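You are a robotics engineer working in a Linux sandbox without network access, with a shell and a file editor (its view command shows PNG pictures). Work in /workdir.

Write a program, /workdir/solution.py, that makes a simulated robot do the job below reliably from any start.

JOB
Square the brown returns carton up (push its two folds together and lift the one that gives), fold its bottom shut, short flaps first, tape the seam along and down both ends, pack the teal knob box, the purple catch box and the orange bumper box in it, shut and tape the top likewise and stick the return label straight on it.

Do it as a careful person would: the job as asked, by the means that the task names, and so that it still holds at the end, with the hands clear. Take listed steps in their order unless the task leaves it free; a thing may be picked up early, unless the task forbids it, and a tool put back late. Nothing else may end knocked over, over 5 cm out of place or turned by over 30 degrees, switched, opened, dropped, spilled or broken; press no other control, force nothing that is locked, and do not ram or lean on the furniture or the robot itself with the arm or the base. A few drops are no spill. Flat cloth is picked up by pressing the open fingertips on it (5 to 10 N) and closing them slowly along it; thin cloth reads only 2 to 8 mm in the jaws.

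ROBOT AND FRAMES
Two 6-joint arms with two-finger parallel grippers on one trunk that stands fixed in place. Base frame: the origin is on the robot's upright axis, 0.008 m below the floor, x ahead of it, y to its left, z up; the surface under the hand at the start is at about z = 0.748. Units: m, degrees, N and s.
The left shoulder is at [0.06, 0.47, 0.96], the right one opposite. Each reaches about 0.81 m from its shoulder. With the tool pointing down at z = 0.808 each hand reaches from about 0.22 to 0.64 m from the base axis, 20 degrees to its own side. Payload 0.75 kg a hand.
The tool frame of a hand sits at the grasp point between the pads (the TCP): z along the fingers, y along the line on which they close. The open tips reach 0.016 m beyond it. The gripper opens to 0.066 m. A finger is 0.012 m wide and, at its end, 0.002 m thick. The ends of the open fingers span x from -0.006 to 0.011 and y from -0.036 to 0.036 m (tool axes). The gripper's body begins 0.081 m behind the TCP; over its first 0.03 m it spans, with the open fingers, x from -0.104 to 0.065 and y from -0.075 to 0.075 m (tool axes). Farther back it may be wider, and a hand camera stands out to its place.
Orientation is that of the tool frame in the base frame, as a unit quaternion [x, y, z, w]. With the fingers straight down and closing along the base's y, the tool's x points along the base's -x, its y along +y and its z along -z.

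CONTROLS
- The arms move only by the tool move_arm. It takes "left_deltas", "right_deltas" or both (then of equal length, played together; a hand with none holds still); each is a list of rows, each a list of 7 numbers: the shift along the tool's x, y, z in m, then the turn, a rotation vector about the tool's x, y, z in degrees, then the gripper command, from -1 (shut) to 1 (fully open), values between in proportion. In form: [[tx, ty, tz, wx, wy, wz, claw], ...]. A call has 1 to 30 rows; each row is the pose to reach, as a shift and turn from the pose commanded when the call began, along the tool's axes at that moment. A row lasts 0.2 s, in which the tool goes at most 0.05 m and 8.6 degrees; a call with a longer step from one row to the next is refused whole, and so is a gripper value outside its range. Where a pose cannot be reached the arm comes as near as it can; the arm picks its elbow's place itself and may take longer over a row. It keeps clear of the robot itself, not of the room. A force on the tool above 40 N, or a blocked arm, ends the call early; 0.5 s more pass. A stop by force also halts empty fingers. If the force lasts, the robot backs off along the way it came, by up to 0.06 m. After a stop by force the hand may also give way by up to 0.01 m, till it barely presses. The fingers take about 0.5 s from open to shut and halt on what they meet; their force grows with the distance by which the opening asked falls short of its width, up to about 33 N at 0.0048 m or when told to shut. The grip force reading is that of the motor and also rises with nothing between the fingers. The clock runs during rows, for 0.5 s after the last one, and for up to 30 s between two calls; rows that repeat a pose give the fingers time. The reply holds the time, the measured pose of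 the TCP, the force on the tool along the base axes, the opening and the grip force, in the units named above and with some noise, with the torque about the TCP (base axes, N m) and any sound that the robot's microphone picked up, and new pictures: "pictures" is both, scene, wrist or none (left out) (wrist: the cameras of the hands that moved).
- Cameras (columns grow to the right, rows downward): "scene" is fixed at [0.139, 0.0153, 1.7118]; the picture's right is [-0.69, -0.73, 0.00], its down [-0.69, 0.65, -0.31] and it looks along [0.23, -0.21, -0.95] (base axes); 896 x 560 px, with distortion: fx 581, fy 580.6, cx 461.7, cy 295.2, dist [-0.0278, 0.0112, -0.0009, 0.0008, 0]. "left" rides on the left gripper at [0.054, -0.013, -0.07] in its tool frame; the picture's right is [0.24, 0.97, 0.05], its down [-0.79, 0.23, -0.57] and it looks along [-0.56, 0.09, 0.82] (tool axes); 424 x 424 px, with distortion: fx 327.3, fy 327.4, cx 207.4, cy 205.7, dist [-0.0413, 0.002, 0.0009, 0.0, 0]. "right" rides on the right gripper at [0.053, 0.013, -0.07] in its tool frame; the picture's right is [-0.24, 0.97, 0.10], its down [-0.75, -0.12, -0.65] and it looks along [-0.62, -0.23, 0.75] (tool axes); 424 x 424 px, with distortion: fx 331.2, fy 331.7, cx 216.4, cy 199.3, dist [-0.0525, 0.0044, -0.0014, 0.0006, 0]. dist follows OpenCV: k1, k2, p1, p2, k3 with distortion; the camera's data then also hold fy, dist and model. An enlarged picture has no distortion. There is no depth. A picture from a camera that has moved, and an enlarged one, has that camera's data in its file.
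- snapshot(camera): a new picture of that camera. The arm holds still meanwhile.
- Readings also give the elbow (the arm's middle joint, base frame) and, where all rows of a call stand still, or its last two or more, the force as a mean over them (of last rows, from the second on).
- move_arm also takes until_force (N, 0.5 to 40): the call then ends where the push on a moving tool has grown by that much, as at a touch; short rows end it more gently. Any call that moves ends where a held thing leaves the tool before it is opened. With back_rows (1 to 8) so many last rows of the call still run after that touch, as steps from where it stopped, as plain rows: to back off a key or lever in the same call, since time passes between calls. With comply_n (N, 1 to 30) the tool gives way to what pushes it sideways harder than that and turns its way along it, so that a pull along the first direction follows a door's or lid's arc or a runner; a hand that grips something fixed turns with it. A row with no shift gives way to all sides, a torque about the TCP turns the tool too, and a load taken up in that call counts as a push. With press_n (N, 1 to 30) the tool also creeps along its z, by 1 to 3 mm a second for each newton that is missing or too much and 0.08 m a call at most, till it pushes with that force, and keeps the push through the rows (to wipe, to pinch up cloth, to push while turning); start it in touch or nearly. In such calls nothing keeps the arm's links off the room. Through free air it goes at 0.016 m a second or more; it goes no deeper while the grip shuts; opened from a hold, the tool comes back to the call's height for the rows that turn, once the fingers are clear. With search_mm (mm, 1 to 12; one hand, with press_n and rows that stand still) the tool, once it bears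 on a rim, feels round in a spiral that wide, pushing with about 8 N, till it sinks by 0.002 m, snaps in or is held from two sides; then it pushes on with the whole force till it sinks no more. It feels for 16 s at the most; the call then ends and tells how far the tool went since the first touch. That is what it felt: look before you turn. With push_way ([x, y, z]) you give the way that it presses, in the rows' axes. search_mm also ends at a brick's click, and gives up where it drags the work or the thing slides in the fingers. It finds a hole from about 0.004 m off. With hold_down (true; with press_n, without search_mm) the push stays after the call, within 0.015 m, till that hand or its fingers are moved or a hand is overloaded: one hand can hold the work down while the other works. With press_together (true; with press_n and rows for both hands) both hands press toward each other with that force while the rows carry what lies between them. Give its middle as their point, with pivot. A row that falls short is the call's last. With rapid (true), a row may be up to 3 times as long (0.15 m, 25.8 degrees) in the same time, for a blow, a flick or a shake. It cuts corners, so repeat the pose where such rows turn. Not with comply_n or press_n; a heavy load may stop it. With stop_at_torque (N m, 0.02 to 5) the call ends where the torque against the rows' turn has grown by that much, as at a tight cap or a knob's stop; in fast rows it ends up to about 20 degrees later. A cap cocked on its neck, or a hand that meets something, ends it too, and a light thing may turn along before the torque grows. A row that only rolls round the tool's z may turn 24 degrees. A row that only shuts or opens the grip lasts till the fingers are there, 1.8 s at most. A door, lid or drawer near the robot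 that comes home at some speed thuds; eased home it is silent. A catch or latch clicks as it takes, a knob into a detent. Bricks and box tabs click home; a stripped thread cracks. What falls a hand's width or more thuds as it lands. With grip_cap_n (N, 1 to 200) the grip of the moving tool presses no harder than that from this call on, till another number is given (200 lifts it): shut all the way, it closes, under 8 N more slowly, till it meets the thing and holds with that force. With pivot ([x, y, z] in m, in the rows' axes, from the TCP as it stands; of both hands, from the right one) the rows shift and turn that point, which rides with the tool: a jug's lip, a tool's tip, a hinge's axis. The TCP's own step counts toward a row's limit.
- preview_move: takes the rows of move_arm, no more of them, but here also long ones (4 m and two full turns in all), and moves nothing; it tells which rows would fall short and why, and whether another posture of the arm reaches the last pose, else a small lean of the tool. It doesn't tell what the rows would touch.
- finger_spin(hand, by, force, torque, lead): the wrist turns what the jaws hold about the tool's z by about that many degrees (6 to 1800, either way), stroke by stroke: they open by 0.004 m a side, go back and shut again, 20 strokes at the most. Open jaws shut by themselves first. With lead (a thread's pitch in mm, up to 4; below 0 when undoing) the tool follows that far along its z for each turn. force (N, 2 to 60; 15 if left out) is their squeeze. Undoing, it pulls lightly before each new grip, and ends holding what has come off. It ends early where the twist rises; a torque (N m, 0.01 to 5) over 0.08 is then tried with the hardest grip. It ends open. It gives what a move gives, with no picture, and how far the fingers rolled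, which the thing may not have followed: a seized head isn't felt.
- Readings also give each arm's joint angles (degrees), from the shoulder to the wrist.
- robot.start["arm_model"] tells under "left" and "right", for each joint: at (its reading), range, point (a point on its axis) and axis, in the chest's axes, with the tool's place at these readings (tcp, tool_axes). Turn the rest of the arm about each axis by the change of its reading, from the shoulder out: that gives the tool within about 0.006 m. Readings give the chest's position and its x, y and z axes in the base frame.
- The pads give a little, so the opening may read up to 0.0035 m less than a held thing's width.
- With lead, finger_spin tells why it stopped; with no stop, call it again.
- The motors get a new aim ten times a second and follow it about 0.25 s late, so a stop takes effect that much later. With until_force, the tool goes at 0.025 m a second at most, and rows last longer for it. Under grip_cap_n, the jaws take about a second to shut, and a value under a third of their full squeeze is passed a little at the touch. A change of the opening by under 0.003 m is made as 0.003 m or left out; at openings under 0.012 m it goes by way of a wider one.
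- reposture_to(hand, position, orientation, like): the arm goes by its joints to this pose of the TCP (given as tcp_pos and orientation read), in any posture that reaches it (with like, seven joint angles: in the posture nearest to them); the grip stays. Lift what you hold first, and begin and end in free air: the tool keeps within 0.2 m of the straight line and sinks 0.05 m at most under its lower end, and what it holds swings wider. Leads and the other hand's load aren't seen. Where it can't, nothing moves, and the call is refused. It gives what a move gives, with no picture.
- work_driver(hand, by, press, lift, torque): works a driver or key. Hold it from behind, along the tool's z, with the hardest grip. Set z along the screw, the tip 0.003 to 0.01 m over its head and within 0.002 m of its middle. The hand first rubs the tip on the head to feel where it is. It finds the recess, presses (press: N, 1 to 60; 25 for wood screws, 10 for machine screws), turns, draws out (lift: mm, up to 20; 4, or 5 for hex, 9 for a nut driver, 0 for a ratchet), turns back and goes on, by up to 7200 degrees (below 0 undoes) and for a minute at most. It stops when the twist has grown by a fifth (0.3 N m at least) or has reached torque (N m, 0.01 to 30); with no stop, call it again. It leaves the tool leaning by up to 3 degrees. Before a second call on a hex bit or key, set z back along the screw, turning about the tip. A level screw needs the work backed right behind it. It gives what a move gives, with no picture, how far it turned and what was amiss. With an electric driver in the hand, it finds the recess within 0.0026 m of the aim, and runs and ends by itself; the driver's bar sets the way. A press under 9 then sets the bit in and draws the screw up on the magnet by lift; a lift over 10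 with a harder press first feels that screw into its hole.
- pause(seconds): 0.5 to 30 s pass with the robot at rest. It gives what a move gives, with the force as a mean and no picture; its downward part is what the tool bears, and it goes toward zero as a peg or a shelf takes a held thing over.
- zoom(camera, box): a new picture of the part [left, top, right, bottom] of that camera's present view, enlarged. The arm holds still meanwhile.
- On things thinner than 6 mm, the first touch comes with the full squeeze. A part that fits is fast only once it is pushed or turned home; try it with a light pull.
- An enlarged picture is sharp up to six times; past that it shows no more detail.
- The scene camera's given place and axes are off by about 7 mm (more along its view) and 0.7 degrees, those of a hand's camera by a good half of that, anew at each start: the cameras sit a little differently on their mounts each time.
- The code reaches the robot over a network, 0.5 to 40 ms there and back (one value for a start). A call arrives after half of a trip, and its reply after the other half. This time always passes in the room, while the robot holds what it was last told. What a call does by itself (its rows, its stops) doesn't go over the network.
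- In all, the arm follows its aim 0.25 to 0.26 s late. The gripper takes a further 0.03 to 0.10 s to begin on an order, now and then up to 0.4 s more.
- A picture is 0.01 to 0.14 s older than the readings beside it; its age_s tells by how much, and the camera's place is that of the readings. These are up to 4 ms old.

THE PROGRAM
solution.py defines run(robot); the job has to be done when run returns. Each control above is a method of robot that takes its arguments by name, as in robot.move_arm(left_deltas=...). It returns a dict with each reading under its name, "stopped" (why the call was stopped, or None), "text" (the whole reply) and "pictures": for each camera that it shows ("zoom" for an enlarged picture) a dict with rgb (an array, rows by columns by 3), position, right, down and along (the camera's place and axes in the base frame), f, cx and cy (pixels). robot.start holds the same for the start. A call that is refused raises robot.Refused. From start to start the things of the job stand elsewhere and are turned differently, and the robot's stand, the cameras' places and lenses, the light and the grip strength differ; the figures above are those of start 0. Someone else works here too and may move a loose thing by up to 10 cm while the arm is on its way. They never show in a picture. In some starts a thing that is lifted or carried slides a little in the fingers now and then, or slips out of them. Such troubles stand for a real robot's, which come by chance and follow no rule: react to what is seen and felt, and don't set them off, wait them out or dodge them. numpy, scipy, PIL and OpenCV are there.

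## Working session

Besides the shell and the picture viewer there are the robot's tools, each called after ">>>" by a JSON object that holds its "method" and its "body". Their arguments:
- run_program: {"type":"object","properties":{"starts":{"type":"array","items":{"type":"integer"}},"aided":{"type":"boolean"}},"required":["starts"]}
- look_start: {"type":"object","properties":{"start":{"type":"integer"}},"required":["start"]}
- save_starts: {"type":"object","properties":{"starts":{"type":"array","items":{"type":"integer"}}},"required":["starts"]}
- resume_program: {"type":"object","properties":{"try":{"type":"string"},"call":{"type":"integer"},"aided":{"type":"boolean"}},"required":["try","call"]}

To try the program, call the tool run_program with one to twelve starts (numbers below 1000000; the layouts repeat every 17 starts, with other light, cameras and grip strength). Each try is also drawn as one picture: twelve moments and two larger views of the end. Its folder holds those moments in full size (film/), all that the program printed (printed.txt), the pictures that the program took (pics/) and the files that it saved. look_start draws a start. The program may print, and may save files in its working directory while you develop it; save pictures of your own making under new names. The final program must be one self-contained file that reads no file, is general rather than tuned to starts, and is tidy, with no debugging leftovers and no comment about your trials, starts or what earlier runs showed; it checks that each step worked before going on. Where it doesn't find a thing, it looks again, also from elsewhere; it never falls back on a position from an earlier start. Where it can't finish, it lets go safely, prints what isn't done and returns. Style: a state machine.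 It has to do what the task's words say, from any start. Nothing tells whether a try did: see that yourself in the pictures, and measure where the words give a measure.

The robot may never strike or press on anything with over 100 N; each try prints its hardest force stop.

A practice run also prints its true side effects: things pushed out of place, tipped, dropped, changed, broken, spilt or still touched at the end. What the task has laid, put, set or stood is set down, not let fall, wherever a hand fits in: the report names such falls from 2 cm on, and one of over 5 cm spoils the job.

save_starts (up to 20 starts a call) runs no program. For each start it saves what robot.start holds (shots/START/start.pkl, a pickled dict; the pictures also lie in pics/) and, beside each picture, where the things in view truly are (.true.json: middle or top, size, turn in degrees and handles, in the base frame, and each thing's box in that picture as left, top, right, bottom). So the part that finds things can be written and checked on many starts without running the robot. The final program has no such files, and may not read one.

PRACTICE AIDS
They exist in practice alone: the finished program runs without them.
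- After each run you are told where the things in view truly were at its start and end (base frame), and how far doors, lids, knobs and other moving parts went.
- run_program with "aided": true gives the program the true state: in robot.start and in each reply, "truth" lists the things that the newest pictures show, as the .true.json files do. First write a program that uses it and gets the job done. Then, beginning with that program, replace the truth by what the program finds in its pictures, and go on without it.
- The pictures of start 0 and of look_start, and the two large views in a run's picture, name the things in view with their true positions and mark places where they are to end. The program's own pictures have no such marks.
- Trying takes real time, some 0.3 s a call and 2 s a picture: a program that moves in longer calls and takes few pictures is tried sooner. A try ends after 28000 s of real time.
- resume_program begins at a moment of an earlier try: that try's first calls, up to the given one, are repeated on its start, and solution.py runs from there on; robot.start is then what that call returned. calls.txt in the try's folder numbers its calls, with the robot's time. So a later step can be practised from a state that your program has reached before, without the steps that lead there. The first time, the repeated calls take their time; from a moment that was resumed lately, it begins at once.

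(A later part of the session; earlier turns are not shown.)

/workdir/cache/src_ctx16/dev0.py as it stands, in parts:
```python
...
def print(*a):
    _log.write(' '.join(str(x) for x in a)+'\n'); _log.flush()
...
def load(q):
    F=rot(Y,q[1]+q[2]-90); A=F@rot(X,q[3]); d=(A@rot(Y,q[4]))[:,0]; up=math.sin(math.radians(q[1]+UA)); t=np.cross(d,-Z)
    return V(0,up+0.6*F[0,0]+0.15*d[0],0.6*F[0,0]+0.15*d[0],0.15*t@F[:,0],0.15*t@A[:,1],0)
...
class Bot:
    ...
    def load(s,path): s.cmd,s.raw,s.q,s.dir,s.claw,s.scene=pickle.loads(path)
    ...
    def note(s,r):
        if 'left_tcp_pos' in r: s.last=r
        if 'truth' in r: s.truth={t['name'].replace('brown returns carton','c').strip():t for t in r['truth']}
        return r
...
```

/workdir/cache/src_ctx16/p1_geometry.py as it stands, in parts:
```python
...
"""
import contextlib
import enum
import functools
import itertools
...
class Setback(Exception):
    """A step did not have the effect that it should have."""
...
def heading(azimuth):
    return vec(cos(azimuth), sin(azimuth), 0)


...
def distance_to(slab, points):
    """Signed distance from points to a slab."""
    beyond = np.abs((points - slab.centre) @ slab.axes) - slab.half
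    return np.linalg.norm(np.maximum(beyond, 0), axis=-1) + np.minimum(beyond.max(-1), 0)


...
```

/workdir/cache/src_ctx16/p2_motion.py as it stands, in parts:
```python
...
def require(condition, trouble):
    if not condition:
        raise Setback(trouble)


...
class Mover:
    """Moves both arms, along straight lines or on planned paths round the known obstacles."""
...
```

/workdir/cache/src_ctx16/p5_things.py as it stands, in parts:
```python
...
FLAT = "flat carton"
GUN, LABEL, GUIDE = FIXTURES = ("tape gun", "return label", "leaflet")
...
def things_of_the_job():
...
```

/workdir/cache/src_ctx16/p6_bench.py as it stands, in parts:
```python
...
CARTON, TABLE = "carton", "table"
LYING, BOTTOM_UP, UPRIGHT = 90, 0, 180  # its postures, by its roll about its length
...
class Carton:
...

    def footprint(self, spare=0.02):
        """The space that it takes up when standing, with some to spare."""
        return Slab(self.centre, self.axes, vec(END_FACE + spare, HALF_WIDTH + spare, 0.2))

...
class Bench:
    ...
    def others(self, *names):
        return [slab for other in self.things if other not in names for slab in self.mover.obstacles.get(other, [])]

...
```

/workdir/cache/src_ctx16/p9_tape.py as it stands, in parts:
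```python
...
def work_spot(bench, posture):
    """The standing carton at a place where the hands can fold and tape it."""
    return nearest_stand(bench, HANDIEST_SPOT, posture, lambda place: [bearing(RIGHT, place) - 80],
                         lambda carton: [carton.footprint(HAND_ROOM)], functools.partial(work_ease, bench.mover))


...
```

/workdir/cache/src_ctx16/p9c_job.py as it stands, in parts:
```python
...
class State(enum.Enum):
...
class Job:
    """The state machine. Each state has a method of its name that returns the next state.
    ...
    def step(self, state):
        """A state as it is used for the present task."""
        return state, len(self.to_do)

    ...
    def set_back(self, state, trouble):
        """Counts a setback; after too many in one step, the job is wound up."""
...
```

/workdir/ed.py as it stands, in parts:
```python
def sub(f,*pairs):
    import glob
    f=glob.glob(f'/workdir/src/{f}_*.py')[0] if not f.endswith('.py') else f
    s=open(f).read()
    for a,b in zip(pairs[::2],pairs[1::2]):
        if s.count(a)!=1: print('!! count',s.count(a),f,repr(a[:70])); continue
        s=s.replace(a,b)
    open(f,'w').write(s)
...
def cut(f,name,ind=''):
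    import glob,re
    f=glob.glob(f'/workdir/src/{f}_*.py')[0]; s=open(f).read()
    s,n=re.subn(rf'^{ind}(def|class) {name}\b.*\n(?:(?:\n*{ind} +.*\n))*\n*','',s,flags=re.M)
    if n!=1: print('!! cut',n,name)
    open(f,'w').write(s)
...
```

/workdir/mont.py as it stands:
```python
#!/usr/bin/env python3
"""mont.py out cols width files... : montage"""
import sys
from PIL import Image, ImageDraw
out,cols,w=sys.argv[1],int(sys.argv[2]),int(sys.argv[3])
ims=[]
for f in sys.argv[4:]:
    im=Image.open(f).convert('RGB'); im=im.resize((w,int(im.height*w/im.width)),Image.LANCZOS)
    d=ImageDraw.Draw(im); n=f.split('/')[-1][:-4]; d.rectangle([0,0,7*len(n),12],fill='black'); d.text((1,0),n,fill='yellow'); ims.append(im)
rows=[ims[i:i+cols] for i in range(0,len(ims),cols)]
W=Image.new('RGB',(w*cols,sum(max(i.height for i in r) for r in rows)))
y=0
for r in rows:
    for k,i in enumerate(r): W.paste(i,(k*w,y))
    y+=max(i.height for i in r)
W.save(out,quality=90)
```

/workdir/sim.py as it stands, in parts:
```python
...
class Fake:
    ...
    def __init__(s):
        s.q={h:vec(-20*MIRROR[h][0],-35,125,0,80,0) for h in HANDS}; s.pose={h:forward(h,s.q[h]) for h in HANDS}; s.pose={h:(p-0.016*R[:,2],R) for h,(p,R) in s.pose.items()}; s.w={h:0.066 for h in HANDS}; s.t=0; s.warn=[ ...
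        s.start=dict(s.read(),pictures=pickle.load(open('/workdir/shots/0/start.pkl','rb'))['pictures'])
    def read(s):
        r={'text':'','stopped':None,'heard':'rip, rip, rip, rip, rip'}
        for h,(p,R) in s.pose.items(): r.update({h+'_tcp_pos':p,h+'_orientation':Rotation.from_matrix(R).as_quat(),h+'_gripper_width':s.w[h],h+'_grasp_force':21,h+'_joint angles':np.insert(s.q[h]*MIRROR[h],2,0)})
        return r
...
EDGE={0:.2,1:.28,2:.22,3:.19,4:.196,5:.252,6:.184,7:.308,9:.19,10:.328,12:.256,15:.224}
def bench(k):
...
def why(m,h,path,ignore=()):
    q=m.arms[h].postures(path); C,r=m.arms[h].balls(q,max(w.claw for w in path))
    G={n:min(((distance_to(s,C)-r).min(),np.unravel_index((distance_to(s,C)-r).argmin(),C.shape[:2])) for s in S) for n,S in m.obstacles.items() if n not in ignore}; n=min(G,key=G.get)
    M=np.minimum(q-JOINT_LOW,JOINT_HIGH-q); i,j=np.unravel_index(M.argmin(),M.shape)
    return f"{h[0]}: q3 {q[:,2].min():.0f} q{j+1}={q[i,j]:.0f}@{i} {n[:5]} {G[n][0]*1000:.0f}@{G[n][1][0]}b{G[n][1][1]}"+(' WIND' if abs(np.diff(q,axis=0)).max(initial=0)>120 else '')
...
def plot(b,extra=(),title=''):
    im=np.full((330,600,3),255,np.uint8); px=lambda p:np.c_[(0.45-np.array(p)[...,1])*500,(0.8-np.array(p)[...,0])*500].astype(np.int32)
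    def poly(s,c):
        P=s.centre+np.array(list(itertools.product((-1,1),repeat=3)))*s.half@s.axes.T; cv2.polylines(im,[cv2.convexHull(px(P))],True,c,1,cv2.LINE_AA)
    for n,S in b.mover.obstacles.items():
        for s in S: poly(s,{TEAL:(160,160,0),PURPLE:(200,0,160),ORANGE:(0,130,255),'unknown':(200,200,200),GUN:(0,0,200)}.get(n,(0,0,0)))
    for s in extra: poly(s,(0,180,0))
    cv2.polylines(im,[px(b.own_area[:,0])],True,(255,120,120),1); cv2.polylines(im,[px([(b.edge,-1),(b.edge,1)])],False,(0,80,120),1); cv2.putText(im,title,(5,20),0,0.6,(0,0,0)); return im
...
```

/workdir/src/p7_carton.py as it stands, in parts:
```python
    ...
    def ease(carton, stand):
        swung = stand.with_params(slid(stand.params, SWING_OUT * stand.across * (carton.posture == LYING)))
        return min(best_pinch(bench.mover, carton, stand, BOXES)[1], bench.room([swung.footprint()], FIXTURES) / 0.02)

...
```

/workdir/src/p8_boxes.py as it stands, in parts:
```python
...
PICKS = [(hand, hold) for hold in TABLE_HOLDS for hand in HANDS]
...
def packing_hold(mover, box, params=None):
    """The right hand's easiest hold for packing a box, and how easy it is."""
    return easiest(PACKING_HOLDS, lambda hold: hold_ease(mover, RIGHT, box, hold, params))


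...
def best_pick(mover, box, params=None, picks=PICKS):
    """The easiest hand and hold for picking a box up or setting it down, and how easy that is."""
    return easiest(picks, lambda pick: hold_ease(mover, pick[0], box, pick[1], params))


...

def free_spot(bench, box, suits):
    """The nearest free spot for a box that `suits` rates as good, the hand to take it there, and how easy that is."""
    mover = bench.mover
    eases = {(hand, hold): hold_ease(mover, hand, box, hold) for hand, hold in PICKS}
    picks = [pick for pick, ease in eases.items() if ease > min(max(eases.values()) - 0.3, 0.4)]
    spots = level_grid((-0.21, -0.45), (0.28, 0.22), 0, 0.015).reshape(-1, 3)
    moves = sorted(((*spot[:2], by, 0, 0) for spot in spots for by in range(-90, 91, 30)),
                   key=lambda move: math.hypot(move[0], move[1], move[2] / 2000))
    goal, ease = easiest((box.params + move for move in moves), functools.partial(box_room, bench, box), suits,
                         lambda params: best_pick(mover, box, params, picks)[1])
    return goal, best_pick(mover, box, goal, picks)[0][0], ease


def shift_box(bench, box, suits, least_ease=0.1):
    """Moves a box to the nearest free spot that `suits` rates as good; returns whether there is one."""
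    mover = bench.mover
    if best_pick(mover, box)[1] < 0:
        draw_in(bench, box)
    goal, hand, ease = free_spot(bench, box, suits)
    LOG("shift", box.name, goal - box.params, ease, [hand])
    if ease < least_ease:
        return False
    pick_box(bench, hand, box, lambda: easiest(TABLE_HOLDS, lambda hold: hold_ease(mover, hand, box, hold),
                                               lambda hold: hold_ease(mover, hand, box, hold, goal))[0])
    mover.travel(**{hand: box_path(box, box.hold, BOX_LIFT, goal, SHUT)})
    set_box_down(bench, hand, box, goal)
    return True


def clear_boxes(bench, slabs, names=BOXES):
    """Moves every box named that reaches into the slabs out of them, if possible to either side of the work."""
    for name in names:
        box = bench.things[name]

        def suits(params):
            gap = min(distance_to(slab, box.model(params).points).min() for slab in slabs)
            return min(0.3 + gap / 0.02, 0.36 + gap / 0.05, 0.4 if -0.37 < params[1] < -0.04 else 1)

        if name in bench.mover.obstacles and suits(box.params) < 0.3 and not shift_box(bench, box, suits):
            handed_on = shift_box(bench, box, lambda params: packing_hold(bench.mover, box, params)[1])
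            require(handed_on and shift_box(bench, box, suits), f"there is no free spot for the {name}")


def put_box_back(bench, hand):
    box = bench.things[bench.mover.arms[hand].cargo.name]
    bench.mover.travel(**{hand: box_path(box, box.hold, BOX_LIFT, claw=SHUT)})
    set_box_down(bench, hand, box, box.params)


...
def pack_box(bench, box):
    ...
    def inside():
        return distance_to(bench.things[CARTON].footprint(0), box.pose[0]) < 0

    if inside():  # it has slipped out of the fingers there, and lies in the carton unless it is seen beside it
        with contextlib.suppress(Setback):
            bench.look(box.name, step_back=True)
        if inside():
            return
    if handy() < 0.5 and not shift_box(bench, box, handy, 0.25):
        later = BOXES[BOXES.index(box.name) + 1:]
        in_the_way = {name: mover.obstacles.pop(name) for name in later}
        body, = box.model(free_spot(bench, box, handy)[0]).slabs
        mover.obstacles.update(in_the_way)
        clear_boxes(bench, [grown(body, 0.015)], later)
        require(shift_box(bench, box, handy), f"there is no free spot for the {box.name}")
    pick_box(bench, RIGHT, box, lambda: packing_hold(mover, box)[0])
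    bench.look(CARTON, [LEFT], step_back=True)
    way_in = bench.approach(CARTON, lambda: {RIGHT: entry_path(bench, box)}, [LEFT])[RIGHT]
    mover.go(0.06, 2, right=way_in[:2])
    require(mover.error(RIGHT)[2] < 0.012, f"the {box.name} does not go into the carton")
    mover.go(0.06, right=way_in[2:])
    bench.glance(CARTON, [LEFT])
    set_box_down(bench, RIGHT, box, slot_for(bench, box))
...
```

View /workdir/runs/098_start523/film.png

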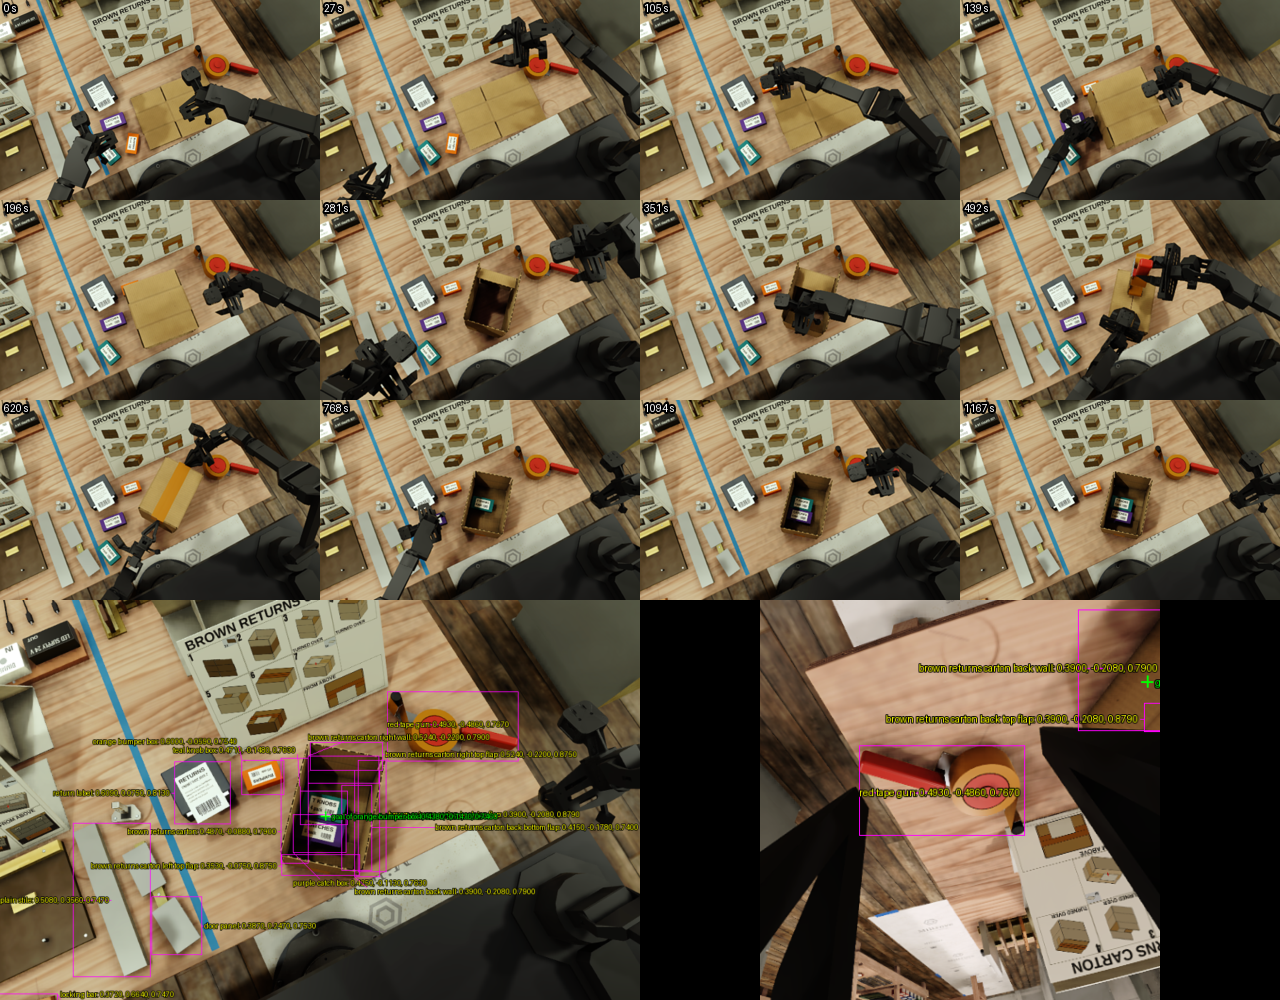

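```bash
cd /workdir && cat DRY; cat dry.py 2>/dev/null; nproc; cat > exp/t_lay.py <<'EOF'
exec(open('/workdir/sim.py').read())
for k in range(17):
    L=pickle.load(open(f'/workdir/cache/lay{k}.pkl','rb')); e=L.get('edge') or EDGE[k]
    g=L[GUIDE]
    f=lambda n:'(%4.0f %4.0f %4.0f)'%((L[n][0]-e)*1000,(L[n][1]-g[1])*1000,L[n][2])
    print('%2d e%.3f gy%.3f'%(k,e,g[1]),*[f(n) for n in (GUIDE,FLAT,GUN,LABEL,*BOXES)])
EOF
python3 - < exp/t_lay.py; python3 ed.py nearest_stand standing_ease place_to_open opening_room next_stand turning_spot
```

```text
#!/bin/bash
cd /workdir; ./dry.sh "$@" | grep -v "^    \(shift\|spot\|pinch\|drag\)" | tr -s ' \n' ' ' | sed 's/LAYOUT/\n/g; s/robot s//g'; echo
# dry.py k0 step [STOP]: kinematic dry run of the whole job
exec(open('/workdir/sim.py').read())
import traceback
S={}; W={}; IM=[]
def SPOT(*a): pass
def LOG(*a):
    if a[0]=='spot' and S.get(c:=sys._getframe(2).f_code.co_name)!=str(a): S[c]=str(a); print('    spot',sys._getframe(2).f_code.co_name[:4],a[1][:3],round(a[2],1))
    elif a[0]=='shift': print('    shift',a[1][:4],a[2][:3],round(a[3],1),a[4][0])
    elif a[0] in ('reach','pinch'): print('   ',*a)
    elif a[0]=='drag' and a[1].any(): print('   ',*a)
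def sighted_grip(b,g): return g
_go=Mover.go
def go(m,speed=0.12,hold=1,**P):
    for h,p in P.items():
        ig=(FLAT,TABLE,CARTON,'unknown')+{'TAKE_GUN':(GUN,),'RETURN_GUN':(GUN,),'TAKE_LABEL':(LABEL,),'PACK':BOXES,'MAKE_ROOM':BOXES,'SET_IN_PLACE':BOXES}.get(state.name,())
        e=m.ease(h,p,ig)
        if e<W.get(h,(0.25,))[0]: W[h]=(e,why(m,h,p,ig))
    _go(m,speed,hold,**P)
Mover.go=go
for k in (eval(sys.argv[1]) if len(sys.argv)>1 else LAYS):
    b=bench(k); job=Job.__new__(Job); job.__init__(Fake()); job.mover,job.bench=b.mover,b; r=b.mover.robot; job.gun_home=job.gun_left_at=b.things[GUN].params; state=State.MAKE_ROOM; print('LAYOUT',k); W.clear(); t0=time.time(); n=0; IM=[plot(b,title=f'{k}')]
    try:
        while state!=State.DONE:
            t=time.time(); new=getattr(job,state.name.lower())()
            r.warn+=[w[1] for w in W.values()]; W.clear()
            if r.warn or time.time()-t>15: print('   ',state.name,r.warn,round(time.time()-t)); r.warn=[]
            if state.name in('MAKE_ROOM','SET_IN_PLACE') and (not IM or (plot(b)[30:]!=IM[-1][30:]).mean()>0.01): IM.append(plot(b,title=f'{k} {state.name} {job.to_do[0]}'))
            state=new; n+=1; assert n<80
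    except Exception as e: print('    FAIL',state.name,r.warn,' < '.join(f.name+':'+str(f.lineno) for f in traceback.extract_tb(e.__traceback__)[:0:-1]),repr(e))
    IM.append(plot(b,title=f'{k} {state.name}'))
    IM=IM[:9]; IM+=[IM[0]*0+255]*(-len(IM)%3); cv2.imwrite(f'v/lay{k}.png',np.vstack([np.hstack([i[:,60:520] for i in IM[j:j+3]]) for j in range(0,len(IM),3)]))
    print('    robot s',round(r.t),'cpu',round(time.time()-t0))
2
 0 e0.200 gy-0.250 ( 382    0    6) ( 156   48  -76) ( 333 -308   20) ( 330  329  -18) (  76  270   25) ( 190  313   84) (  57  378   48)
 1 e0.280 gy-0.249 ( 386    0   -4) ( 180   88  -94) ( 170 -277   -0) ( 320  311   -4) ( 209  324   12) ( 150  393  175) ( 208  237   11)
 2 e0.220 gy-0.090 ( 371    0    4) ( 219   92  -88) ( 248 -337   14) ( 279  322   24) (  24  223   53) ( 158  271   38) (   9  357   21)
 3 e0.190 gy-0.260 ( 382    0   -7) ( 132  158  -78) ( 161 -206   46) ( 326  337   -2) ( 115  397  156) ( 217  366   60) ( 176  470  170)
 4 e0.196 gy-0.152 ( 395    0   -2) ( 120  106  -72) ( 197 -254   36) ( 315  357   12) (  89  328   10) ( 192  329   99) ( 134  437   95)
 5 e0.252 gy-0.326 ( 378    0   -4) ( 203   62  -93) ( 192 -291   28) ( 332  315    9) (  77  295   -2) ( 214  358   58) (  76  408   61)
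 6 e0.184 gy-0.260 ( 377    0   -4) ( 139   70  -87) ( 161 -255   -9) ( 326  316    0) ( 127  409   77) ( 210  315   79) (  93  288  160)
 7 e0.308 gy-0.239 ( 392    0   -5) ( 102  116  -74) ( 179 -236   44) ( 353  381   -8) (  90  303  118) ( 192  335   76) ( 138  428   86)
 8 e0.216 gy-0.189 ( 395    0   -2) ( 208  111  -82) ( 195 -209   -7) ( 333  364    2) (  80  292   53) ( 207  363  122) ( 109  416   44)
 9 e0.190 gy-0.198 ( 361    0   -9) ( 131   50  -80) ( 197 -299   31) ( 374  295  -10) (  77  232   31) ( 253  340   73) ( 123  377   62)
10 e0.328 gy-0.182 ( 376    0    0) ( 204   43 -105) ( 229 -321    8) ( 332  294    1) (  77  222    4) ( 220  260  129) (  82  342  158)
11 e0.208 gy-0.259 ( 372    0   -1) ( 199  122  -84) ( 171 -205  -23) ( 310  373    8) (  87  354    6) ( 200  344  115) ( 150  433  180)
12 e0.256 gy-0.218 ( 392    0    0) ( 104   46  -81) ( 204 -294   -7) ( 320  290    7) (  57  220  153) ( 165  223   92) (  69  337   23)
13 e0.292 gy-0.224 ( 389    0   -1) ( 137   91  -95) ( 203 -263   48) ( 318  298    4) (  91  372   15) ( 203  301   85) (  83  267  146)
14 e0.232 gy-0.179 ( 391    0    1) ( 180   70  -89) ( 215 -305   63) ( 300  303    1) (  92  238  164) ( 180  328   84) (  70  341  105)
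15 e0.224 gy-0.287 ( 340    0    1) ( 130   71  -89) ( 156 -287   33) ( 252  305    1) (  59  222   -7) ( 129  348   96) (   9  318  102)
16 e0.272 gy-0.206 ( 387    0   -2) ( 112   76  -92) ( 190 -254   -3) ( 346  316   -9) (  85  403    6) ( 212  272  105) (  83  309  178)
def nearest_stand(bench, near, posture, yaws, room, *eases):
    """The carton standing at a free place, as near to another (x, y, yaw) as the work there allows.

    For a place, `yaws` gives the ways to turn it, `room` the slabs that the work takes up and `eases` how easy it is.
    """
    grid = itertools.product(np.arange(0.3, 0.56, 0.015), np.arange(-0.29, -0.05, 0.015))
    spots = [near] + [vec(x, y, yaw) for x, y in grid for yaw in yaws(vec(x, y, 0))]
    spots.sort(key=lambda spot: np.linalg.norm((spot - near) / (1, 1, 500)))
    stand, rating = easiest((Carton(posture, vec(*spot, bench.table, 90, 0, 0, 0, 0)) for spot in spots),
                            functools.partial(standing_ease, bench),
                            lambda carton: bench.box_ease(room(carton)), *eases)
    LOG("spot", stand.params[:3], rating)
    require(rating > 0, "there is no good place for the carton")
    return stand

def standing_ease(bench, carton):
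    """Rates a place for the carton by its distance from the table's edge, the robot and what must stay where it is."""
    back = carton.centre - abs(carton.axes[0]) @ carton.footprint(0).half * X
    return min((carton.centre[0] - bench.edge - 0.08) / 0.04,
               (back - SHOULDER_PLATE.centre - SHOULDER_PLATE.half)[0] / 0.02,
               bench.room([carton.footprint()], FIXTURES) / 0.02)

def place_to_open(bench):
    """The flat carton's parameters at the nearest place where both hands get at its folds."""
    params = bench.things[FLAT].params

    def at(slab, by):
        return [placed(slab, *pose_of(slid(params, by)))]

    def slide_ease(by):
        rooms = [bench.room(at(SHEET, share * by), FIXTURES) for share in (0, 0.5, 1)]
        free = params[0] + by[0] > bench.edge + 0.09 and min(rooms) >= min(rooms[0], 0.006)
        return 1 if free or not by.any() else -9

    def reach_ease(by):
        low, high = folds(slid(params, by), FLAT_CORNER)
        return min(low[0] - 0.2, high[0] - 0.26) / 0.2

    def lean_ease(by):
        return min(bench.room(at(LEFT_OF_SHEET, by), FIXTURES) / 0.01 - 0.7,
                   bench.room(at(FAR_LEFT_OF_SHEET, by), FIXTURES) / 0.15 + 0.55)

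    def pinch_ease(by):
        tube, standing = (Carton(posture, np.r_[slid(params, by)[:4], 90, 0, 0, 0, 0])
                          for posture in (LYING, BOTTOM_UP))
        return easiest(PINCH_STYLES[::3], lambda style: bench.mover.ease(
            style[0], pinch_path(tube, standing, *style[1:])[:4], (FLAT, *BOXES)))[1] + 0.3

    shifts = [length * heading(way) for length in (0.015, 0.03, 0.05, 0.07, 0.1, 0.13) for way in range(270, -90, -20)]
    return slid(params, easiest(
        [NOUGHT] + shifts, reach_ease, slide_ease, lean_ease,
        lambda by: best_squeeze(bench.mover, slid(params, by), FLAT_CORNER, BOXES)[1],
        lambda by: bench.box_ease(opening_room(bench.mover, slid(params, by))), pinch_ease)[0])

def opening_room(mover, params):
    """The space on the table that must be free of boxes for the carton to be opened at a place."""
    paths, ease = best_squeeze(mover, params, FLAT_CORNER)
    free_paths, free_ease = best_squeeze(mover, params, FLAT_CORNER, BOXES)
    hand = (paths if ease >= min(free_ease, 0.4) else free_paths)[LEFT][3]
    origin, axes = pose_of(params)
    balls = zip(*arm_balls(LEFT, inverse(LEFT, hand.place, hand.axes), SHUT))
    return ([placed(slab, origin, axes) for slab in (SHEET, LEFT_OF_SHEET)]
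            + [Slab(centre, axes, np.full(3, radius))
               for centre, radius in balls if centre[2] - radius < origin[2] + 0.05])

def next_stand(bench, goal):
    """The goal if one hand can carry the carton there, else a place on the way."""
    def ease(carton, stand):
        swung = stand.with_params(slid(stand.params, SWING_OUT * stand.across * (carton.posture == LYING)))
        return min(best_pinch(bench.mover, carton, stand, BOXES)[1], bench.room([swung.footprint()], FIXTURES) / 0.02)

    carton = bench.things[CARTON]
    LOG("pinch", ease(carton, goal))
    if ease(carton, goal) > (0.45 if carton.posture == LYING else 0.1):
        return goal
    return nearest_stand(bench, goal.params[:3], goal.posture, lambda _: (-50, -80), lambda stand: [stand.footprint()],
                         functools.partial(ease, carton), lambda stand: ease(stand, goal) + 0.4)

def turning_spot(bench, carton):
    """The carton at the nearest place to which both hands can slide it and where they can turn it over."""
    return nearest_stand(bench, carton.params[:3], BOTTOM_UP, lambda _: (-55, -67, -80),
                         lambda spot: sliding_room(carton, spot) + turning_room(spot),
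                         lambda spot: best_pair(bench.mover, turning_path, TURNING_STYLES, spot, ignore=BOXES)[1],
                         lambda spot: next_stage(bench.mover, carton, spot, BOXES)[1] / 2.5)
```

```bash
cd /workdir && cat dry.sh && head -20 src/p1_geometry.py && grep -n "shift_box\|free_spot" src/p*.py && cat > _e.py <<'EOF'
from ed import *
cut('p8','clear_boxes')
sub('p8','def put_box_back(','''def set_aside(bench, box, aside):
    """Moves a box to a spot that `aside` rates as good and that a hand gets at when the carton is to be packed."""
    later = copy.copy(bench.mover)
    later.obstacles = {**bench.mover.obstacles, CARTON: [work_spot(bench, UPRIGHT).footprint(0.01, 0.13)]}
    wishes = [aside, lambda params: best_pick(later, box, params, PICKS[:16])[1] + 0.1]
    if not shift_box(bench, box, wishes):
        handed_on = shift_box(bench, box, [lambda params: packing_hold(bench.mover, box, params)[1]])
        require(handed_on and shift_box(bench, box, wishes), f"there is no free spot for the {box.name}")


def clear_boxes(bench, slabs, names=BOXES):
    """Moves every box named that reaches into the slabs out of them, if possible to either side of the work."""
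    for name in names:
        box = bench.things[name]

        def aside(params):
            gap = min(distance_to(slab, box.model(params).points).min() for slab in slabs)
            return min(0.3 + gap / 0.02, 0.36 + gap / 0.05, 0.4 if -0.37 < params[1] < -0.04 else 1)

        if name in bench.mover.obstacles and aside(box.params) < 0.3:
            set_aside(bench, box, aside)


def put_box_back(''',
'def free_spot(bench, box, suits):\n    """The nearest free spot for a box that `suits` rates as good, the hand to take it there, and how easy that is."""',
'def free_spot(bench, box, wishes):\n    """The nearest free spot for a box that all wishes rate as good, the hand to take it there, and how easily."""',
'''functools.partial(box_room, bench, box), suits,
                         lambda params: best_pick(mover, box, params, picks)[1])''','''functools.partial(box_room, bench, box), wishes[0],
                         lambda params: best_pick(mover, box, params, picks)[1], *wishes[1:])''',
'def shift_box(bench, box, suits, least_ease=0.1):\n    """Moves a box to the nearest free spot that `suits` rates as good;','def shift_box(bench, box, wishes, least_ease=0.1):\n    """Moves a box to the nearest free spot that all wishes rate as good;',
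'free_spot(bench, box, suits)\n','free_spot(bench, box, wishes)\n',
'shift_box(bench, box, handy, 0.25)','shift_box(bench, box, [handy], 0.25)','free_spot(bench, box, handy)','free_spot(bench, box, [handy])','shift_box(bench, box, handy)','shift_box(bench, box, [handy])')
sub('p6','''def footprint(self, spare=0.02):''','''def footprint(self, spare=0.02, above_centre=0.2):''','HALF_WIDTH + spare, 0.2))','HALF_WIDTH + spare, above_centre))')
sub('p1','import contextlib\n','import contextlib\nimport copy\n')
EOF
./B NONE
```

```text
#!/bin/bash
cd /workdir; export OMP_NUM_THREADS=1 OPENBLAS_NUM_THREADS=1; L=${1:-LAYS}
python3 dry.py "$L[0::2]" > /tmp/o0 2>&1 & python3 dry.py "$L[1::2]" > /tmp/o1 2>&1; wait; cat /tmp/o0 /tmp/o1 | cut -c1-260
"""Erects, tapes, packs and labels the returns carton with two arms.

The arms first look at the table from all round, which calibrates their joints and the cameras.
Things are found by fitting their outlines to the pictures, and are looked at again just before
a hand goes for them. The soft joints are made to exert a force by aiming them beyond their goal.
The state machine, `Job`, is at the end of the file.

Lengths are in metres, angles in degrees and forces in newtons, all in the base frame.
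A hand's pose is (place of its fingertips, rotation matrix); a waypoint adds the claw command.
"""
import contextlib
import enum
import functools
import itertools
import math
import re
from collections import Counter, namedtuple

import cv2
import numpy as np
src/p8_boxes.py:115:def free_spot(bench, box, suits):
src/p8_boxes.py:128:def shift_box(bench, box, suits, least_ease=0.1):
src/p8_boxes.py:133:    goal, hand, ease = free_spot(bench, box, suits)
src/p8_boxes.py:153:        if name in bench.mover.obstacles and suits(box.params) < 0.3 and not shift_box(bench, box, suits):
src/p8_boxes.py:154:            handed_on = shift_box(bench, box, lambda params: packing_hold(bench.mover, box, params)[1])
src/p8_boxes.py:155:            require(handed_on and shift_box(bench, box, suits), f"there is no free spot for the {name}")
src/p8_boxes.py:198:    if handy() < 0.5 and not shift_box(bench, box, handy, 0.25):
src/p8_boxes.py:201:        body, = box.model(free_spot(bench, box, handy)[0]).slabs
src/p8_boxes.py:204:        require(shift_box(bench, box, handy), f"there is no free spot for the {box.name}")
built
```

```bash
cd /workdir && cat > gen.py <<'EOF'
# synthetic layouts cache/lay100.. for the dry run
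exec(open('/workdir/sim.py').read())
Ls=[pickle.load(open(f'/workdir/cache/lay{k}.pkl','rb')) for k in range(17)]
for k,L in enumerate(Ls): L['edge']=L.get('edge') or EDGE[k]
T=things_of_the_job()
def gap(a,pa,b,pb):
    A,B=T[a].model(pa),T[b].model(pb)
    f=lambda A,B:min(distance_to(s,A.points*(1,1,0)+(0,0,pa[3]+0.002)).min() for s in B.slabs)
    return min(f(A,B),f(B,A))
for k in range(100,400):
    R=np.random.default_rng(k)
    while True:
        A,B=(Ls[i] for i in R.choice(17,2)); s=R.uniform(); g=A[GUIDE]*s+B[GUIDE]*(1-s); g[2]=R.uniform(-8,7); g[3]=A[FLAT][3]
        L={GUIDE:g,'edge':g[0]-R.uniform(0.365,0.395)}
        A=Ls[R.integers(17)]; order=dict(zip(BOXES,R.permutation(BOXES))); ok=True
        for n in (FLAT,GUN,LABEL,*BOXES):
            for _ in range(60):
                p=A[order.get(n,n)].copy(); p[:2]+=g[:2]-A[GUIDE][:2]+R.uniform(-1,1,2)*0.02; p[2]+=R.uniform(-1,1)*(90 if n in BOXES else 8); p[3]=g[3]
                if all(gap(n,p,o,L[o])>0.012 for o in L if o!='edge') and (n not in BOXES or T[n].model(p).points[:,0].min()>L['edge']): L[n]=p; break
            else: ok=False
        if ok: break
    pickle.dump(L,open(f'/workdir/cache/lay{k}.pkl','wb'))
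EOF
python3 - < gen.py; cat > dry2.py <<'EOF'
# dry2.py LIST: kinematic dry run with setbacks handled; on odd layouts a box is moved by someone
exec(open('/workdir/sim.py').read())
import traceback, multiprocessing as mp
def SPOT(*a): pass
def sighted_grip(b,g): return g
def LOG(*a):
    if a[0]=='shift': OUT.append(f's{a[1][0]}{a[3]:.1f}{a[4][0][0]}')
    elif a[0]=='draw': OUT.append(f'DRAW{a[1][0]}{a[3]:.1f}{a[4][0][0]}')
_go=Mover.go
def go(m,speed=0.12,hold=1,**P):
    for h,p in P.items():
        ig=(FLAT,TABLE,CARTON,'unknown')+{'TAKE_GUN':(GUN,),'RETURN_GUN':(GUN,),'TAKE_LABEL':(LABEL,),'PACK':BOXES,'MAKE_ROOM':BOXES,'SET_IN_PLACE':BOXES,'TURN_OVER':BOXES,'RECOVER':BOXES}.get(state.name,())
        e=m.ease(h,p,ig)
        if e<W.get(h,(-0.15,))[0]: W[h]=(e,why(m,h,p,ig))
    _go(m,speed,hold,**P)
Mover.go=go
_pick=pick_box
def pick_box(bench,hand,box,ch):
    global N
    N-=1
    if N==0:
        for _ in range(200):
            p=box.params+np.r_[R.uniform(0.04,0.1)*heading(R.uniform(0,360))[:2],R.uniform(-25,25),0,0]; P=box.model(p).points
            if P[:,0].min()>bench.edge and min(distance_to(s,P).min() for s in bench.others(box.name)+bench.mover.obstacles['unknown'])>0.008 and all(distance_to(s,p[[0,1,3]])>0.02 for s in bench.others(box.name)) and (CARTON not in bench.things or distance_to(bench.things[CARTON].footprint(),P).min()>0):
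                box.params=p; bench.note(box.name); raise Setback('moved')
    _pick(bench,hand,box,ch)
def one(k):
    global OUT,W,state,N,R
    OUT=[]; W={}; R=np.random.default_rng(k); N=R.integers(1,5) if k%2 and k>99 else -1
    b=bench(k); job=Job.__new__(Job); job.__init__(Fake()); job.mover,job.bench=b.mover,b; r=b.mover.robot; job.gun_home=job.gun_left_at=b.things[GUN].params; state=State.MAKE_ROOM; t0=time.time(); IM=[plot(b,title=f'{k}')]; n=0
    while state!=State.DONE and n<3:
        try:
            job.visits[job.step(state)]+=1; assert job.visits[job.step(state)]<25
            new=getattr(job,state.name.lower())()
        except Exception as e:
            n+=str(e)!='moved'; OUT.append('moved' if str(e)=='moved' else f'[{state.name} '+'<'.join(f.name for f in traceback.extract_tb(e.__traceback__)[-2:1:-1])+f' {e}]')
            with contextlib.redirect_stdout(None): new=job.set_back(state,e)
        r.warn+=[w[1] for w in W.values()]; W.clear()
        if r.warn: OUT.append(f'{state.name}{r.warn[:3]}'); r.warn=[]
        if state.name in('MAKE_ROOM','SET_IN_PLACE','PACK') and (plot(b)[30:]!=IM[-1][30:]).mean()>0.01: IM.append(plot(b,title=f'{k} {state.name} {job.to_do[0]}'))
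        state=new
    IM=IM[:1]+IM[1:][-4:]+[plot(b,title=f'{k} end')]; IM+=[IM[0]*0+255]*(-len(IM)%3); cv2.imwrite(f'v/lay{k}.png',np.vstack([np.hstack([i[:,60:560] for i in IM[j:j+3]]) for j in range(0,len(IM),3)]))
    O=[o for o,p in zip(OUT,['']+OUT) if o!=p]
    return f"{k} {'FAIL' if job.to_do else 'ok'} cpu{time.time()-t0:.0f} "+' '.join(O)
with mp.Pool(2) as P:
    for r in P.imap(one,eval(sys.argv[1])): print(r,flush=True)
EOF
export OMP_NUM_THREADS=1 OPENBLAS_NUM_THREADS=1; nohup python3 - "range(100,180)" < dry2.py > cache/mc1.txt 2>&1 &
sleep 570; cat cache/mc1.txt | cut -c1-400
```

```text
100 ok cpu39 so0.5l st0.6l sp0.7l so0.6l
101 ok cpu22 so0.7r so0.7l moved so0.7l st0.6l sp0.7r so0.9l
102 ok cpu30 so0.7l st0.8l sp0.7l so0.7l
103 ok cpu14 sp0.7l moved sp0.7l so1.0l
104 ok cpu19 st0.8l sp0.6l so0.7l
105 ok cpu38 st0.7l so0.6l moved so0.6l st0.8l sp0.8l so0.6l
106 ok cpu40 sp0.7l st0.7l sp0.7l so0.7l
107 ok cpu20 st0.7l moved sp0.7l so0.7l
108 ok cpu25 st0.4r sp0.6l st1.0r sp0.7l so0.7l
109 ok cpu16 st0.8l sp0.6l moved sp0.9l so0.9l
110 ok cpu20 st0.6r st0.9r sp0.8l so0.7l
111 ok cpu31 so0.6l st0.6l moved st0.8l sp0.7l so0.6l
112 ok cpu18 st0.7l sp0.8l
113 ok cpu26 sp0.6l st0.7l moved st0.7l sp0.7l so0.7l
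114 ok cpu28 st0.4r st0.8r sp0.8l so0.7l
115 ok cpu21 st0.8l sp0.6l moved sp0.6l so0.9l
116 ok cpu49 sp0.7l so0.7l st0.7l sp0.8l so0.6l
117 ok cpu22 sp0.7l moved sp0.7l so0.6l
118 ok cpu38 st0.6l so0.7r st0.6r sp0.7l
119 ok cpu37 st0.7l st0.9l moved st0.9l sp0.6l so0.7l
120 ok cpu21 st0.7l sp0.8l so0.7l
121 ok cpu49 st0.6l sp0.6l moved sp0.7l st0.7l sp0.7l so0.8l
122 ok cpu15 sp0.9l so0.9l
123 ok cpu17 sp0.6l moved st0.7l sp0.8l
124 ok cpu26 sp0.5l st0.7l sp0.7l so1.0l
125 ok cpu41 sp0.8l so0.3l moved so0.5l st0.8l sp0.6l so0.6l
126 ok cpu22 sp0.5l sp0.7l
127 ok cpu24 st0.7l moved st0.7l sp0.7l so0.7l
128 ok cpu39 st0.6l sp0.6l so0.5l st0.7l sp0.7l so0.6l
129 FAIL cpu21 so0.7l MAKE_ROOM['l: q3 88 q2=39@1 shoul -19@0b20'] st0.6l moved DRAWt0.7l st0.8l [PACK pick_box<pick_box<shift_box<pack_box the teal knob box has come to lie out of the left hand's reach] DRAWt0.7l st0.8l [PACK pick_box<pick_box<shift_box<pack_box the teal knob box has come to lie out of the left hand's reach] DRAWt0.7l st0.8l [PACK pick_box<pick_box<shift_box<pack_box the teal kno
130 ok cpu40 so0.6r st0.7l sp0.7l
131 ok cpu93 sp0.7l st-0.0l sp0.6l moved st-0.0l sp0.7l st0.6l sp0.6l so0.7l
132 ok cpu21 st0.8l sp0.8l
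133 ok cpu18 so0.6l st0.6l moved st1.0l sp1.0r so0.7l
134 ok cpu29 sp0.6l so0.5l st0.7l sp0.8l so0.7l
135 ok cpu40 so0.8l MAKE_ROOM['l: q3 100 q6=-149@1 retur -4@1b6'] SQUARE['l: q3 128 q4=-186@2 shoul 8@0b15'] st0.7l moved st0.7l sp0.7l so0.6l
136 ok cpu16 st0.7l so0.6l sp0.7l so0.8l
137 ok cpu23 sp0.8l st0.8l moved st0.7l so0.7l
```

```bash
cd /workdir && sleep 575; tail -n +39 cache/mc1.txt | grep "FAIL\|\[\|DRAW" | cut -c1-450; wc -l cache/mc1.txt
```

```text
139 ok cpu151 so0.1r so1.0r so0.1r [MAKE_ROOM set_aside<clear_boxes there is no free spot for the orange bumper box] so0.1r so1.0r moved so0.3r so0.0l so0.8l so0.7r st0.2l sp0.4r st0.7l sp0.7r
140 FAIL cpu21 DRAWt0.7l st0.8l [PACK pick_box<pick_box<shift_box<pack_box the teal knob box has come to lie out of the left hand's reach] DRAWt0.7l st0.8l [PACK pick_box<pick_box<shift_box<pack_box the teal knob box has come to lie out of the left hand's reach] DRAWt0.7l st0.8l [PACK pick_box<pick_box<shift_box<pack_box the teal knob box has come to lie out of the left hand's reach]
148 ok cpu25 st0.1r st0.8l sp0.7l PACK['l: q3 53 q2=59@1 retur -4@1b6'] so0.6l
157 FAIL cpu41 sp0.6l moved DRAWp0.6l sp0.6l [MAKE_ROOM pick_box<pick_box<shift_box<set_aside<clear_boxes the purple catch box has come to lie out of the left hand's reach] DRAWp0.6l sp0.6l [MAKE_ROOM pick_box<pick_box<shift_box<set_aside<clear_boxes the purple catch box has come to lie out of the left hand's reach] DRAWp0.6l sp0.6l [MAKE_ROOM pick_box<pick_box<shift_box<set_aside<clear_boxes the purple catch box has come to lie out of the left h
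71 cache/mc1.txt
```

```bash
cd /workdir && sed -n 1,73p src/p7_carton.py; python3 ed.py leave_folds pop_open overfold
```

```text
# ---------------------------------------------------------------- opening the carton

SHEET = Slab(HALF_WIDTH * X, np.eye(3), vec(HALF_WIDTH + HALF_LENGTH, HALF_HEIGHT + FLAP, 0.015))
# Where the left wall leans out while the creases are bent on: at the least, and with room to spare.
LEFT_OF_SHEET, FAR_LEFT_OF_SHEET = (Slab(-HALF_LENGTH * X, np.eye(3), vec(out, HALF_HEIGHT + FLAP, 0.045))
                                    for out in (0.046, 0.085))
FLAT_CORNER = 2
# Corner angles with the force between the folds; then with the push on the upper fold, along and down.
SQUEEZE = [(2, 3), (2, 19), (6, 21), (14, 23), (30, 13), (45, 9), (60, 7), (72, 6), (80, 6)]
OVERFOLD = [(82, 6, 17), (95, 4, 16), (105, 2.5, 12), (115, 2, 9), (125, 2, 7), (136, 2.5, 6)]
EASE_OFF = [(120, 2, 2), (105, 1.5, 1), (90, 0, 0), (78, 0, 0)]
# Where along its fold a hand pushes, its swing and its pitch; the cramped styles slip more easily.
SQUEEZE_STYLES = {LEFT: list(itertools.product((0, 0.015, -0.015), (0, 15), (52, 56, 45))),
                  RIGHT: list(itertools.product((0, 0.015, -0.01), (0,), (62, 70, 78)))}
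CRAMPED_STYLES = {LEFT: [(0, 0, 62), (-0.02, 0, 62)], RIGHT: [(-0.02, 0, 78)]}


def folds(params, corner):
    """The lying carton's low left fold and its right one, at a corner angle."""
    origin, axes = pose_of(params)
    low = origin + axes @ vec(-HALF_LENGTH, 0, BOARD)
    return low, low + 2 * axes @ vec(HALF_LENGTH + HALF_WIDTH * cos(corner), 0, HALF_WIDTH * sin(corner))


def slid(params, by):
    return np.r_[params[:2] + by[:2], params[2:]]


def squeeze_path(hand, params, start, offset, swing, pitch):
    """Down beside a fold, then against it and along with it as the carton opens from a corner angle."""
    along, across = heading(params[2]), heading(params[2] + 90)
    reach = np.linalg.norm((folds(params, start)[1] - SHOULDER[RIGHT])[:2])
    most = min(MOST_LAG * JOINT_STIFFNESS[0] / reach ** 2, np.interp(start, *zip(*SQUEEZE[3:])))
    path = []
    for corner, force in SQUEEZE:
        corner = max(corner, start)
        low, high = folds(params, corner)
        push = min(force, most) * unit(high - low)
        if hand == LEFT:
            place = low + offset * across - (0.006 + BOARD * sin(corner)) * along - 0.0025 * Z
            path.append(Waypoint(place, aim(params[2] + swing, pitch, -90), SHUT,
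                                 0.35 * push * (1, 1, 0) - min(1.5 * force, 7) * Z))
        else:
            axes = aim(params[2] + 180 + swing, np.interp(corner, (10, 80), (pitch, 74)))
            path.append(Waypoint(high + offset * across + 0.003 * axes[:, 0], axes, -0.4, -push))
    beside = moved(path[0], 0.006 * along if hand == RIGHT else 0.003 * Z - 0.001 * along)
    return [moved(beside, 0.1 * Z), moved(beside, 0.03 * Z), beside] + path


def best_squeeze(mover, params, corner, ignore=()):
    """Paths for both hands with the flat carton at a place, and how easy they are."""
    paths, eases = {}, {}
    for hand in HANDS:
        path = functools.partial(squeeze_path, hand, params, corner)
        best, eases[hand] = easiest(
            SQUEEZE_STYLES[hand] + CRAMPED_STYLES[hand], lambda style: 0.35 if style in CRAMPED_STYLES[hand] else 1,
            lambda style: mover.ease(hand, path(*style)[2::3], (FLAT, CARTON, TABLE, *ignore)))
        paths[hand] = path(*best)
    return paths, min(eases.values())


def opening_room(mover, params):
    """The space on the table that must be free of boxes for the carton to be opened at a place."""
    paths, ease = best_squeeze(mover, params, FLAT_CORNER)
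    free_paths, free_ease = best_squeeze(mover, params, FLAT_CORNER, BOXES)
    hand = (paths if ease >= min(free_ease, 0.4) else free_paths)[LEFT][3]
    origin, axes = pose_of(params)
    balls = zip(*arm_balls(LEFT, inverse(LEFT, hand.place, hand.axes), SHUT))
    return ([placed(slab, origin, axes) for slab in (SHEET, LEFT_OF_SHEET)]
            + [Slab(centre, axes, np.full(3, radius))
               for centre, radius in balls if centre[2] - radius < origin[2] + 0.05])


def leave_folds(mover, paths):
    """Lets the carton down again and, if it is flat, holds it there while the left fingertips come out of its fold."""
    mover.go(0.03, **{hand: path[3:4] for hand, path in paths.items()})
    inward = unit(paths[RIGHT][3].force)
    if inward[2] > -0.05:
        press = moved(paths[RIGHT][3], 0.06 * inward + 0.004 * Z)._replace(force=-8 * Z)
        mover.go(0.05, right=[*(moved(paths[RIGHT][2], up * Z - 0.005 * inward) for up in (0, 0.02)),
                              moved(press, 0.02 * Z), press])
        mover.go(0.04, left=[moved(paths[LEFT][2], 0.01 * inward + up * Z) for up in (0, 0.02)])

def pop_open(bench, higher):
    """Pushes the two folds together and lifts the right one until the carton stands nearly square.

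    The right fingertips must meet their fold at just its height, or by so much `higher`.
    """
    mover = bench.mover
    name = CARTON if CARTON in bench.things else FLAT

    def plan():
        params = bench.things[name].params
        ways, ease = best_squeeze(mover, params, params[4] if name == CARTON else FLAT_CORNER)
        LOG("  ease", ease)
        require(ease > -0.2 or name == CARTON, "the hands have no room at the carton's folds")
        return ways

    def go(speed, part):
        mover.go(speed, **{hand: path[part] for hand, path in paths.items()})
        TRACE(mover, bench, True)

    paths = bench.approach(name, plan)
    bench.rivals = [Carton(LYING, np.r_[bench.things[name].params[:4], 88, 0, 0, 0, 0])]
    height = paths[RIGHT][3].place[2] + higher
    for _ in range(4):
        go(0.07, slice(1, 3))
        go(0.02, slice(3, 4))
        miss = mover.true_pose(RIGHT)[0][2] - height
        LOG("  miss", miss)
        if abs(miss) < 0.0008:
            break
        paths[RIGHT][2:5] = [waypoint._replace(place=waypoint.place - 0.8 * miss * Z) for waypoint in paths[RIGHT][2:5]]
        go(0.04, slice(2, 3))
    inward = unit(paths[RIGHT][4].force)
    slack = (mover.error(RIGHT) @ inward) * inward
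    paths[RIGHT][4:8] = [waypoint._replace(place=waypoint.place + slack) for waypoint in paths[RIGHT][4:8]]
    paths[LEFT][4:] = [waypoint._replace(place=waypoint.place + mover.error(LEFT)) for waypoint in paths[LEFT][4:]]
    nearer = []
    for index, speed in enumerate((0.04, 0.006, 0.012, 0.03), 4):
        go(speed, slice(index, index + 1))
        nearer.append(mover.closing_in())
        LOG("  push", mover.push(RIGHT), nearer[-1])
        if mover.push(RIGHT) < 0.25 or nearer[-1] < nearer[0] - 0.005:
            leave_folds(mover, paths)
            raise Setback("the carton has not opened")
    bench.note(CARTON, bench.rivals.pop())
    go(0.05, slice(8, None))
    LOG("  push", mover.push(RIGHT))

def overfold(bench):
    """With the right fingers in the upper fold, bends the creases on so far that they spring back to square."""
    mover = bench.mover
    carton, start = bench.things[CARTON], mover.arms[RIGHT].waypoint

    def held(corner, push, down):
        by = folds(carton.params, corner)[1] - folds(carton.params, SQUEEZE[-1][0])[1]
        return Waypoint(start.place + by, start.axes, start.claw, -push * carton.along - down * Z)

    mover.go(right=[held(*OVERFOLD[0])])
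    mover.go(left=[moved(mover.arms[LEFT].waypoint, up * Z - back * carton.along)
                   for up, back in ((0.01, 0.004), (0.07, 0.03), (0.15, 0.14))])
    TRACE(mover, bench, True)
    for step in OVERFOLD[1:]:
        mover.go(0.05, right=[held(*step)])
        TRACE(mover, bench, step[0] in (105, 136))
    mover.wait(20)
    mover.go(0.05, right=[held(*step) for step in EASE_OFF])
    mover.shift(right=0.05 * Z + 0.02 * carton.along)
    bench.look(CARTON, step_back=True, corners=range(20, 110, 5))
```

```bash
cd /workdir && cat build.sh exp/dev.py; cat exp/x2.py | head -30; tail -n +72 cache/mc1.txt | grep "FAIL\|\[\|DRAW" | cut -c1-450; wc -l cache/mc1.txt; python3 mont.py v/a.jpg 1 1300 v/lay140.png v/lay157.png v/lay129.png
```

```text
#!/bin/bash
# build.sh STOPSTATE [state.pkl] [extra.py] -> solution.py (dev)
cd /workdir; cat src/p?_*.py src/p9?_*.py src/harness.py > solution.py
python3 -c "
import sys,zlib,base64
print('STATE =', repr(base64.b64encode(zlib.compress(open(sys.argv[1],'rb').read()))) if len(sys.argv)>1 and sys.argv[1]!='-' else None)" $2 >> solution.py
echo "STOP = '$1'" >> solution.py
cat exp/dev.py $3 >> solution.py; python3 -m py_compile solution.py
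_sb = Job.set_back
def _sb2(job, state, e):
    LOG('FAIL', '<'.join(f.name for f in traceback.extract_tb(e.__traceback__)[:0:-1] if f.name not in ('play', '_play2', 'require')), repr(e)[:150]); job.bench.eyes.scene(vec(0.42, -0.15, 0.8), 0.4); LOG('T')
    if not isinstance(e, (Setback, job.mover.robot.Refused)): LOG(traceback.format_exc()[-400:]); return State.DONE
    return _sb(job, state, e)
Job.set_back = _sb2
def run(robot):
    robot = Spy(robot)
    if STATE: tag, job = RESTORE(robot); state = State[tag]
    else: job, state = Job(robot), State.SURVEY
    for _ in range(170):
        SAVE(state.name, job)
        if state.name in (STOP, 'DONE'): break
        state = job.advance(state)
    LOG('TODO', job.to_do)
def print(*a): LOG('PRINT', *a)
def run(robot):
    robot = Spy(robot); tag, job = RESTORE(robot); bench = job.bench; mover = job.mover
    paths = bench.approach(FLAT, lambda: best_squeeze(mover, bench.things[FLAT].params, FLAT_CORNER)[0])
    along = heading(bench.things[FLAT].params[2])
    def say(tag, shot=False):
        bench.eyes.scene(bench.middle(FLAT), 0.3); T = _T['truth']
        if shot:
            for h in HANDS: bench.eyes.wrist(h)
        z = [round((mover.true_pose(h)[0][2] - bench.table) * 1000, 1) for h in HANDS]
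        LOG(tag, *[f"{k[2:6]}={t['now']} z{t['centre'][2]}" for k, t in T.items() if k in ('c left wall', 'c back wall')], T['c']['centre'] if 'c' in T else '', 'z', *z, 'e', *[round(mover.error(h) @ along * 1000) for h in HANDS], 'f', *[np.round(mover.reading[h + '_force']).astype(int).tolist() for h in HANDS])
    mover.go(0.07, **{h: p[1:3] for h, p in paths.items()})
    mover.go(0.02, **{h: p[3:4] for h, p in paths.items()}); say('touch')
    L, R = paths[LEFT][4], paths[RIGHT][4]
    R = R._replace(place=R.place + along * (mover.error(RIGHT) @ along))
    for P, up in [(14, 0), (14, 2), (14, 4), (14, 7), (14, 10), (18, 10), (22, 10), (26, 10), (26, 16)]:
        mover.go(0.01, left=[L], right=[R._replace(place=R.place + up / 1000 * Z, force=-P * along)]); say(f'P{P} up{up}', (P, up) in ((14, 0), (22, 10)))
        if _T['truth'].get('c left wall', {'now': 0})['now'] > 14: break
71 cache/mc1.txt
```

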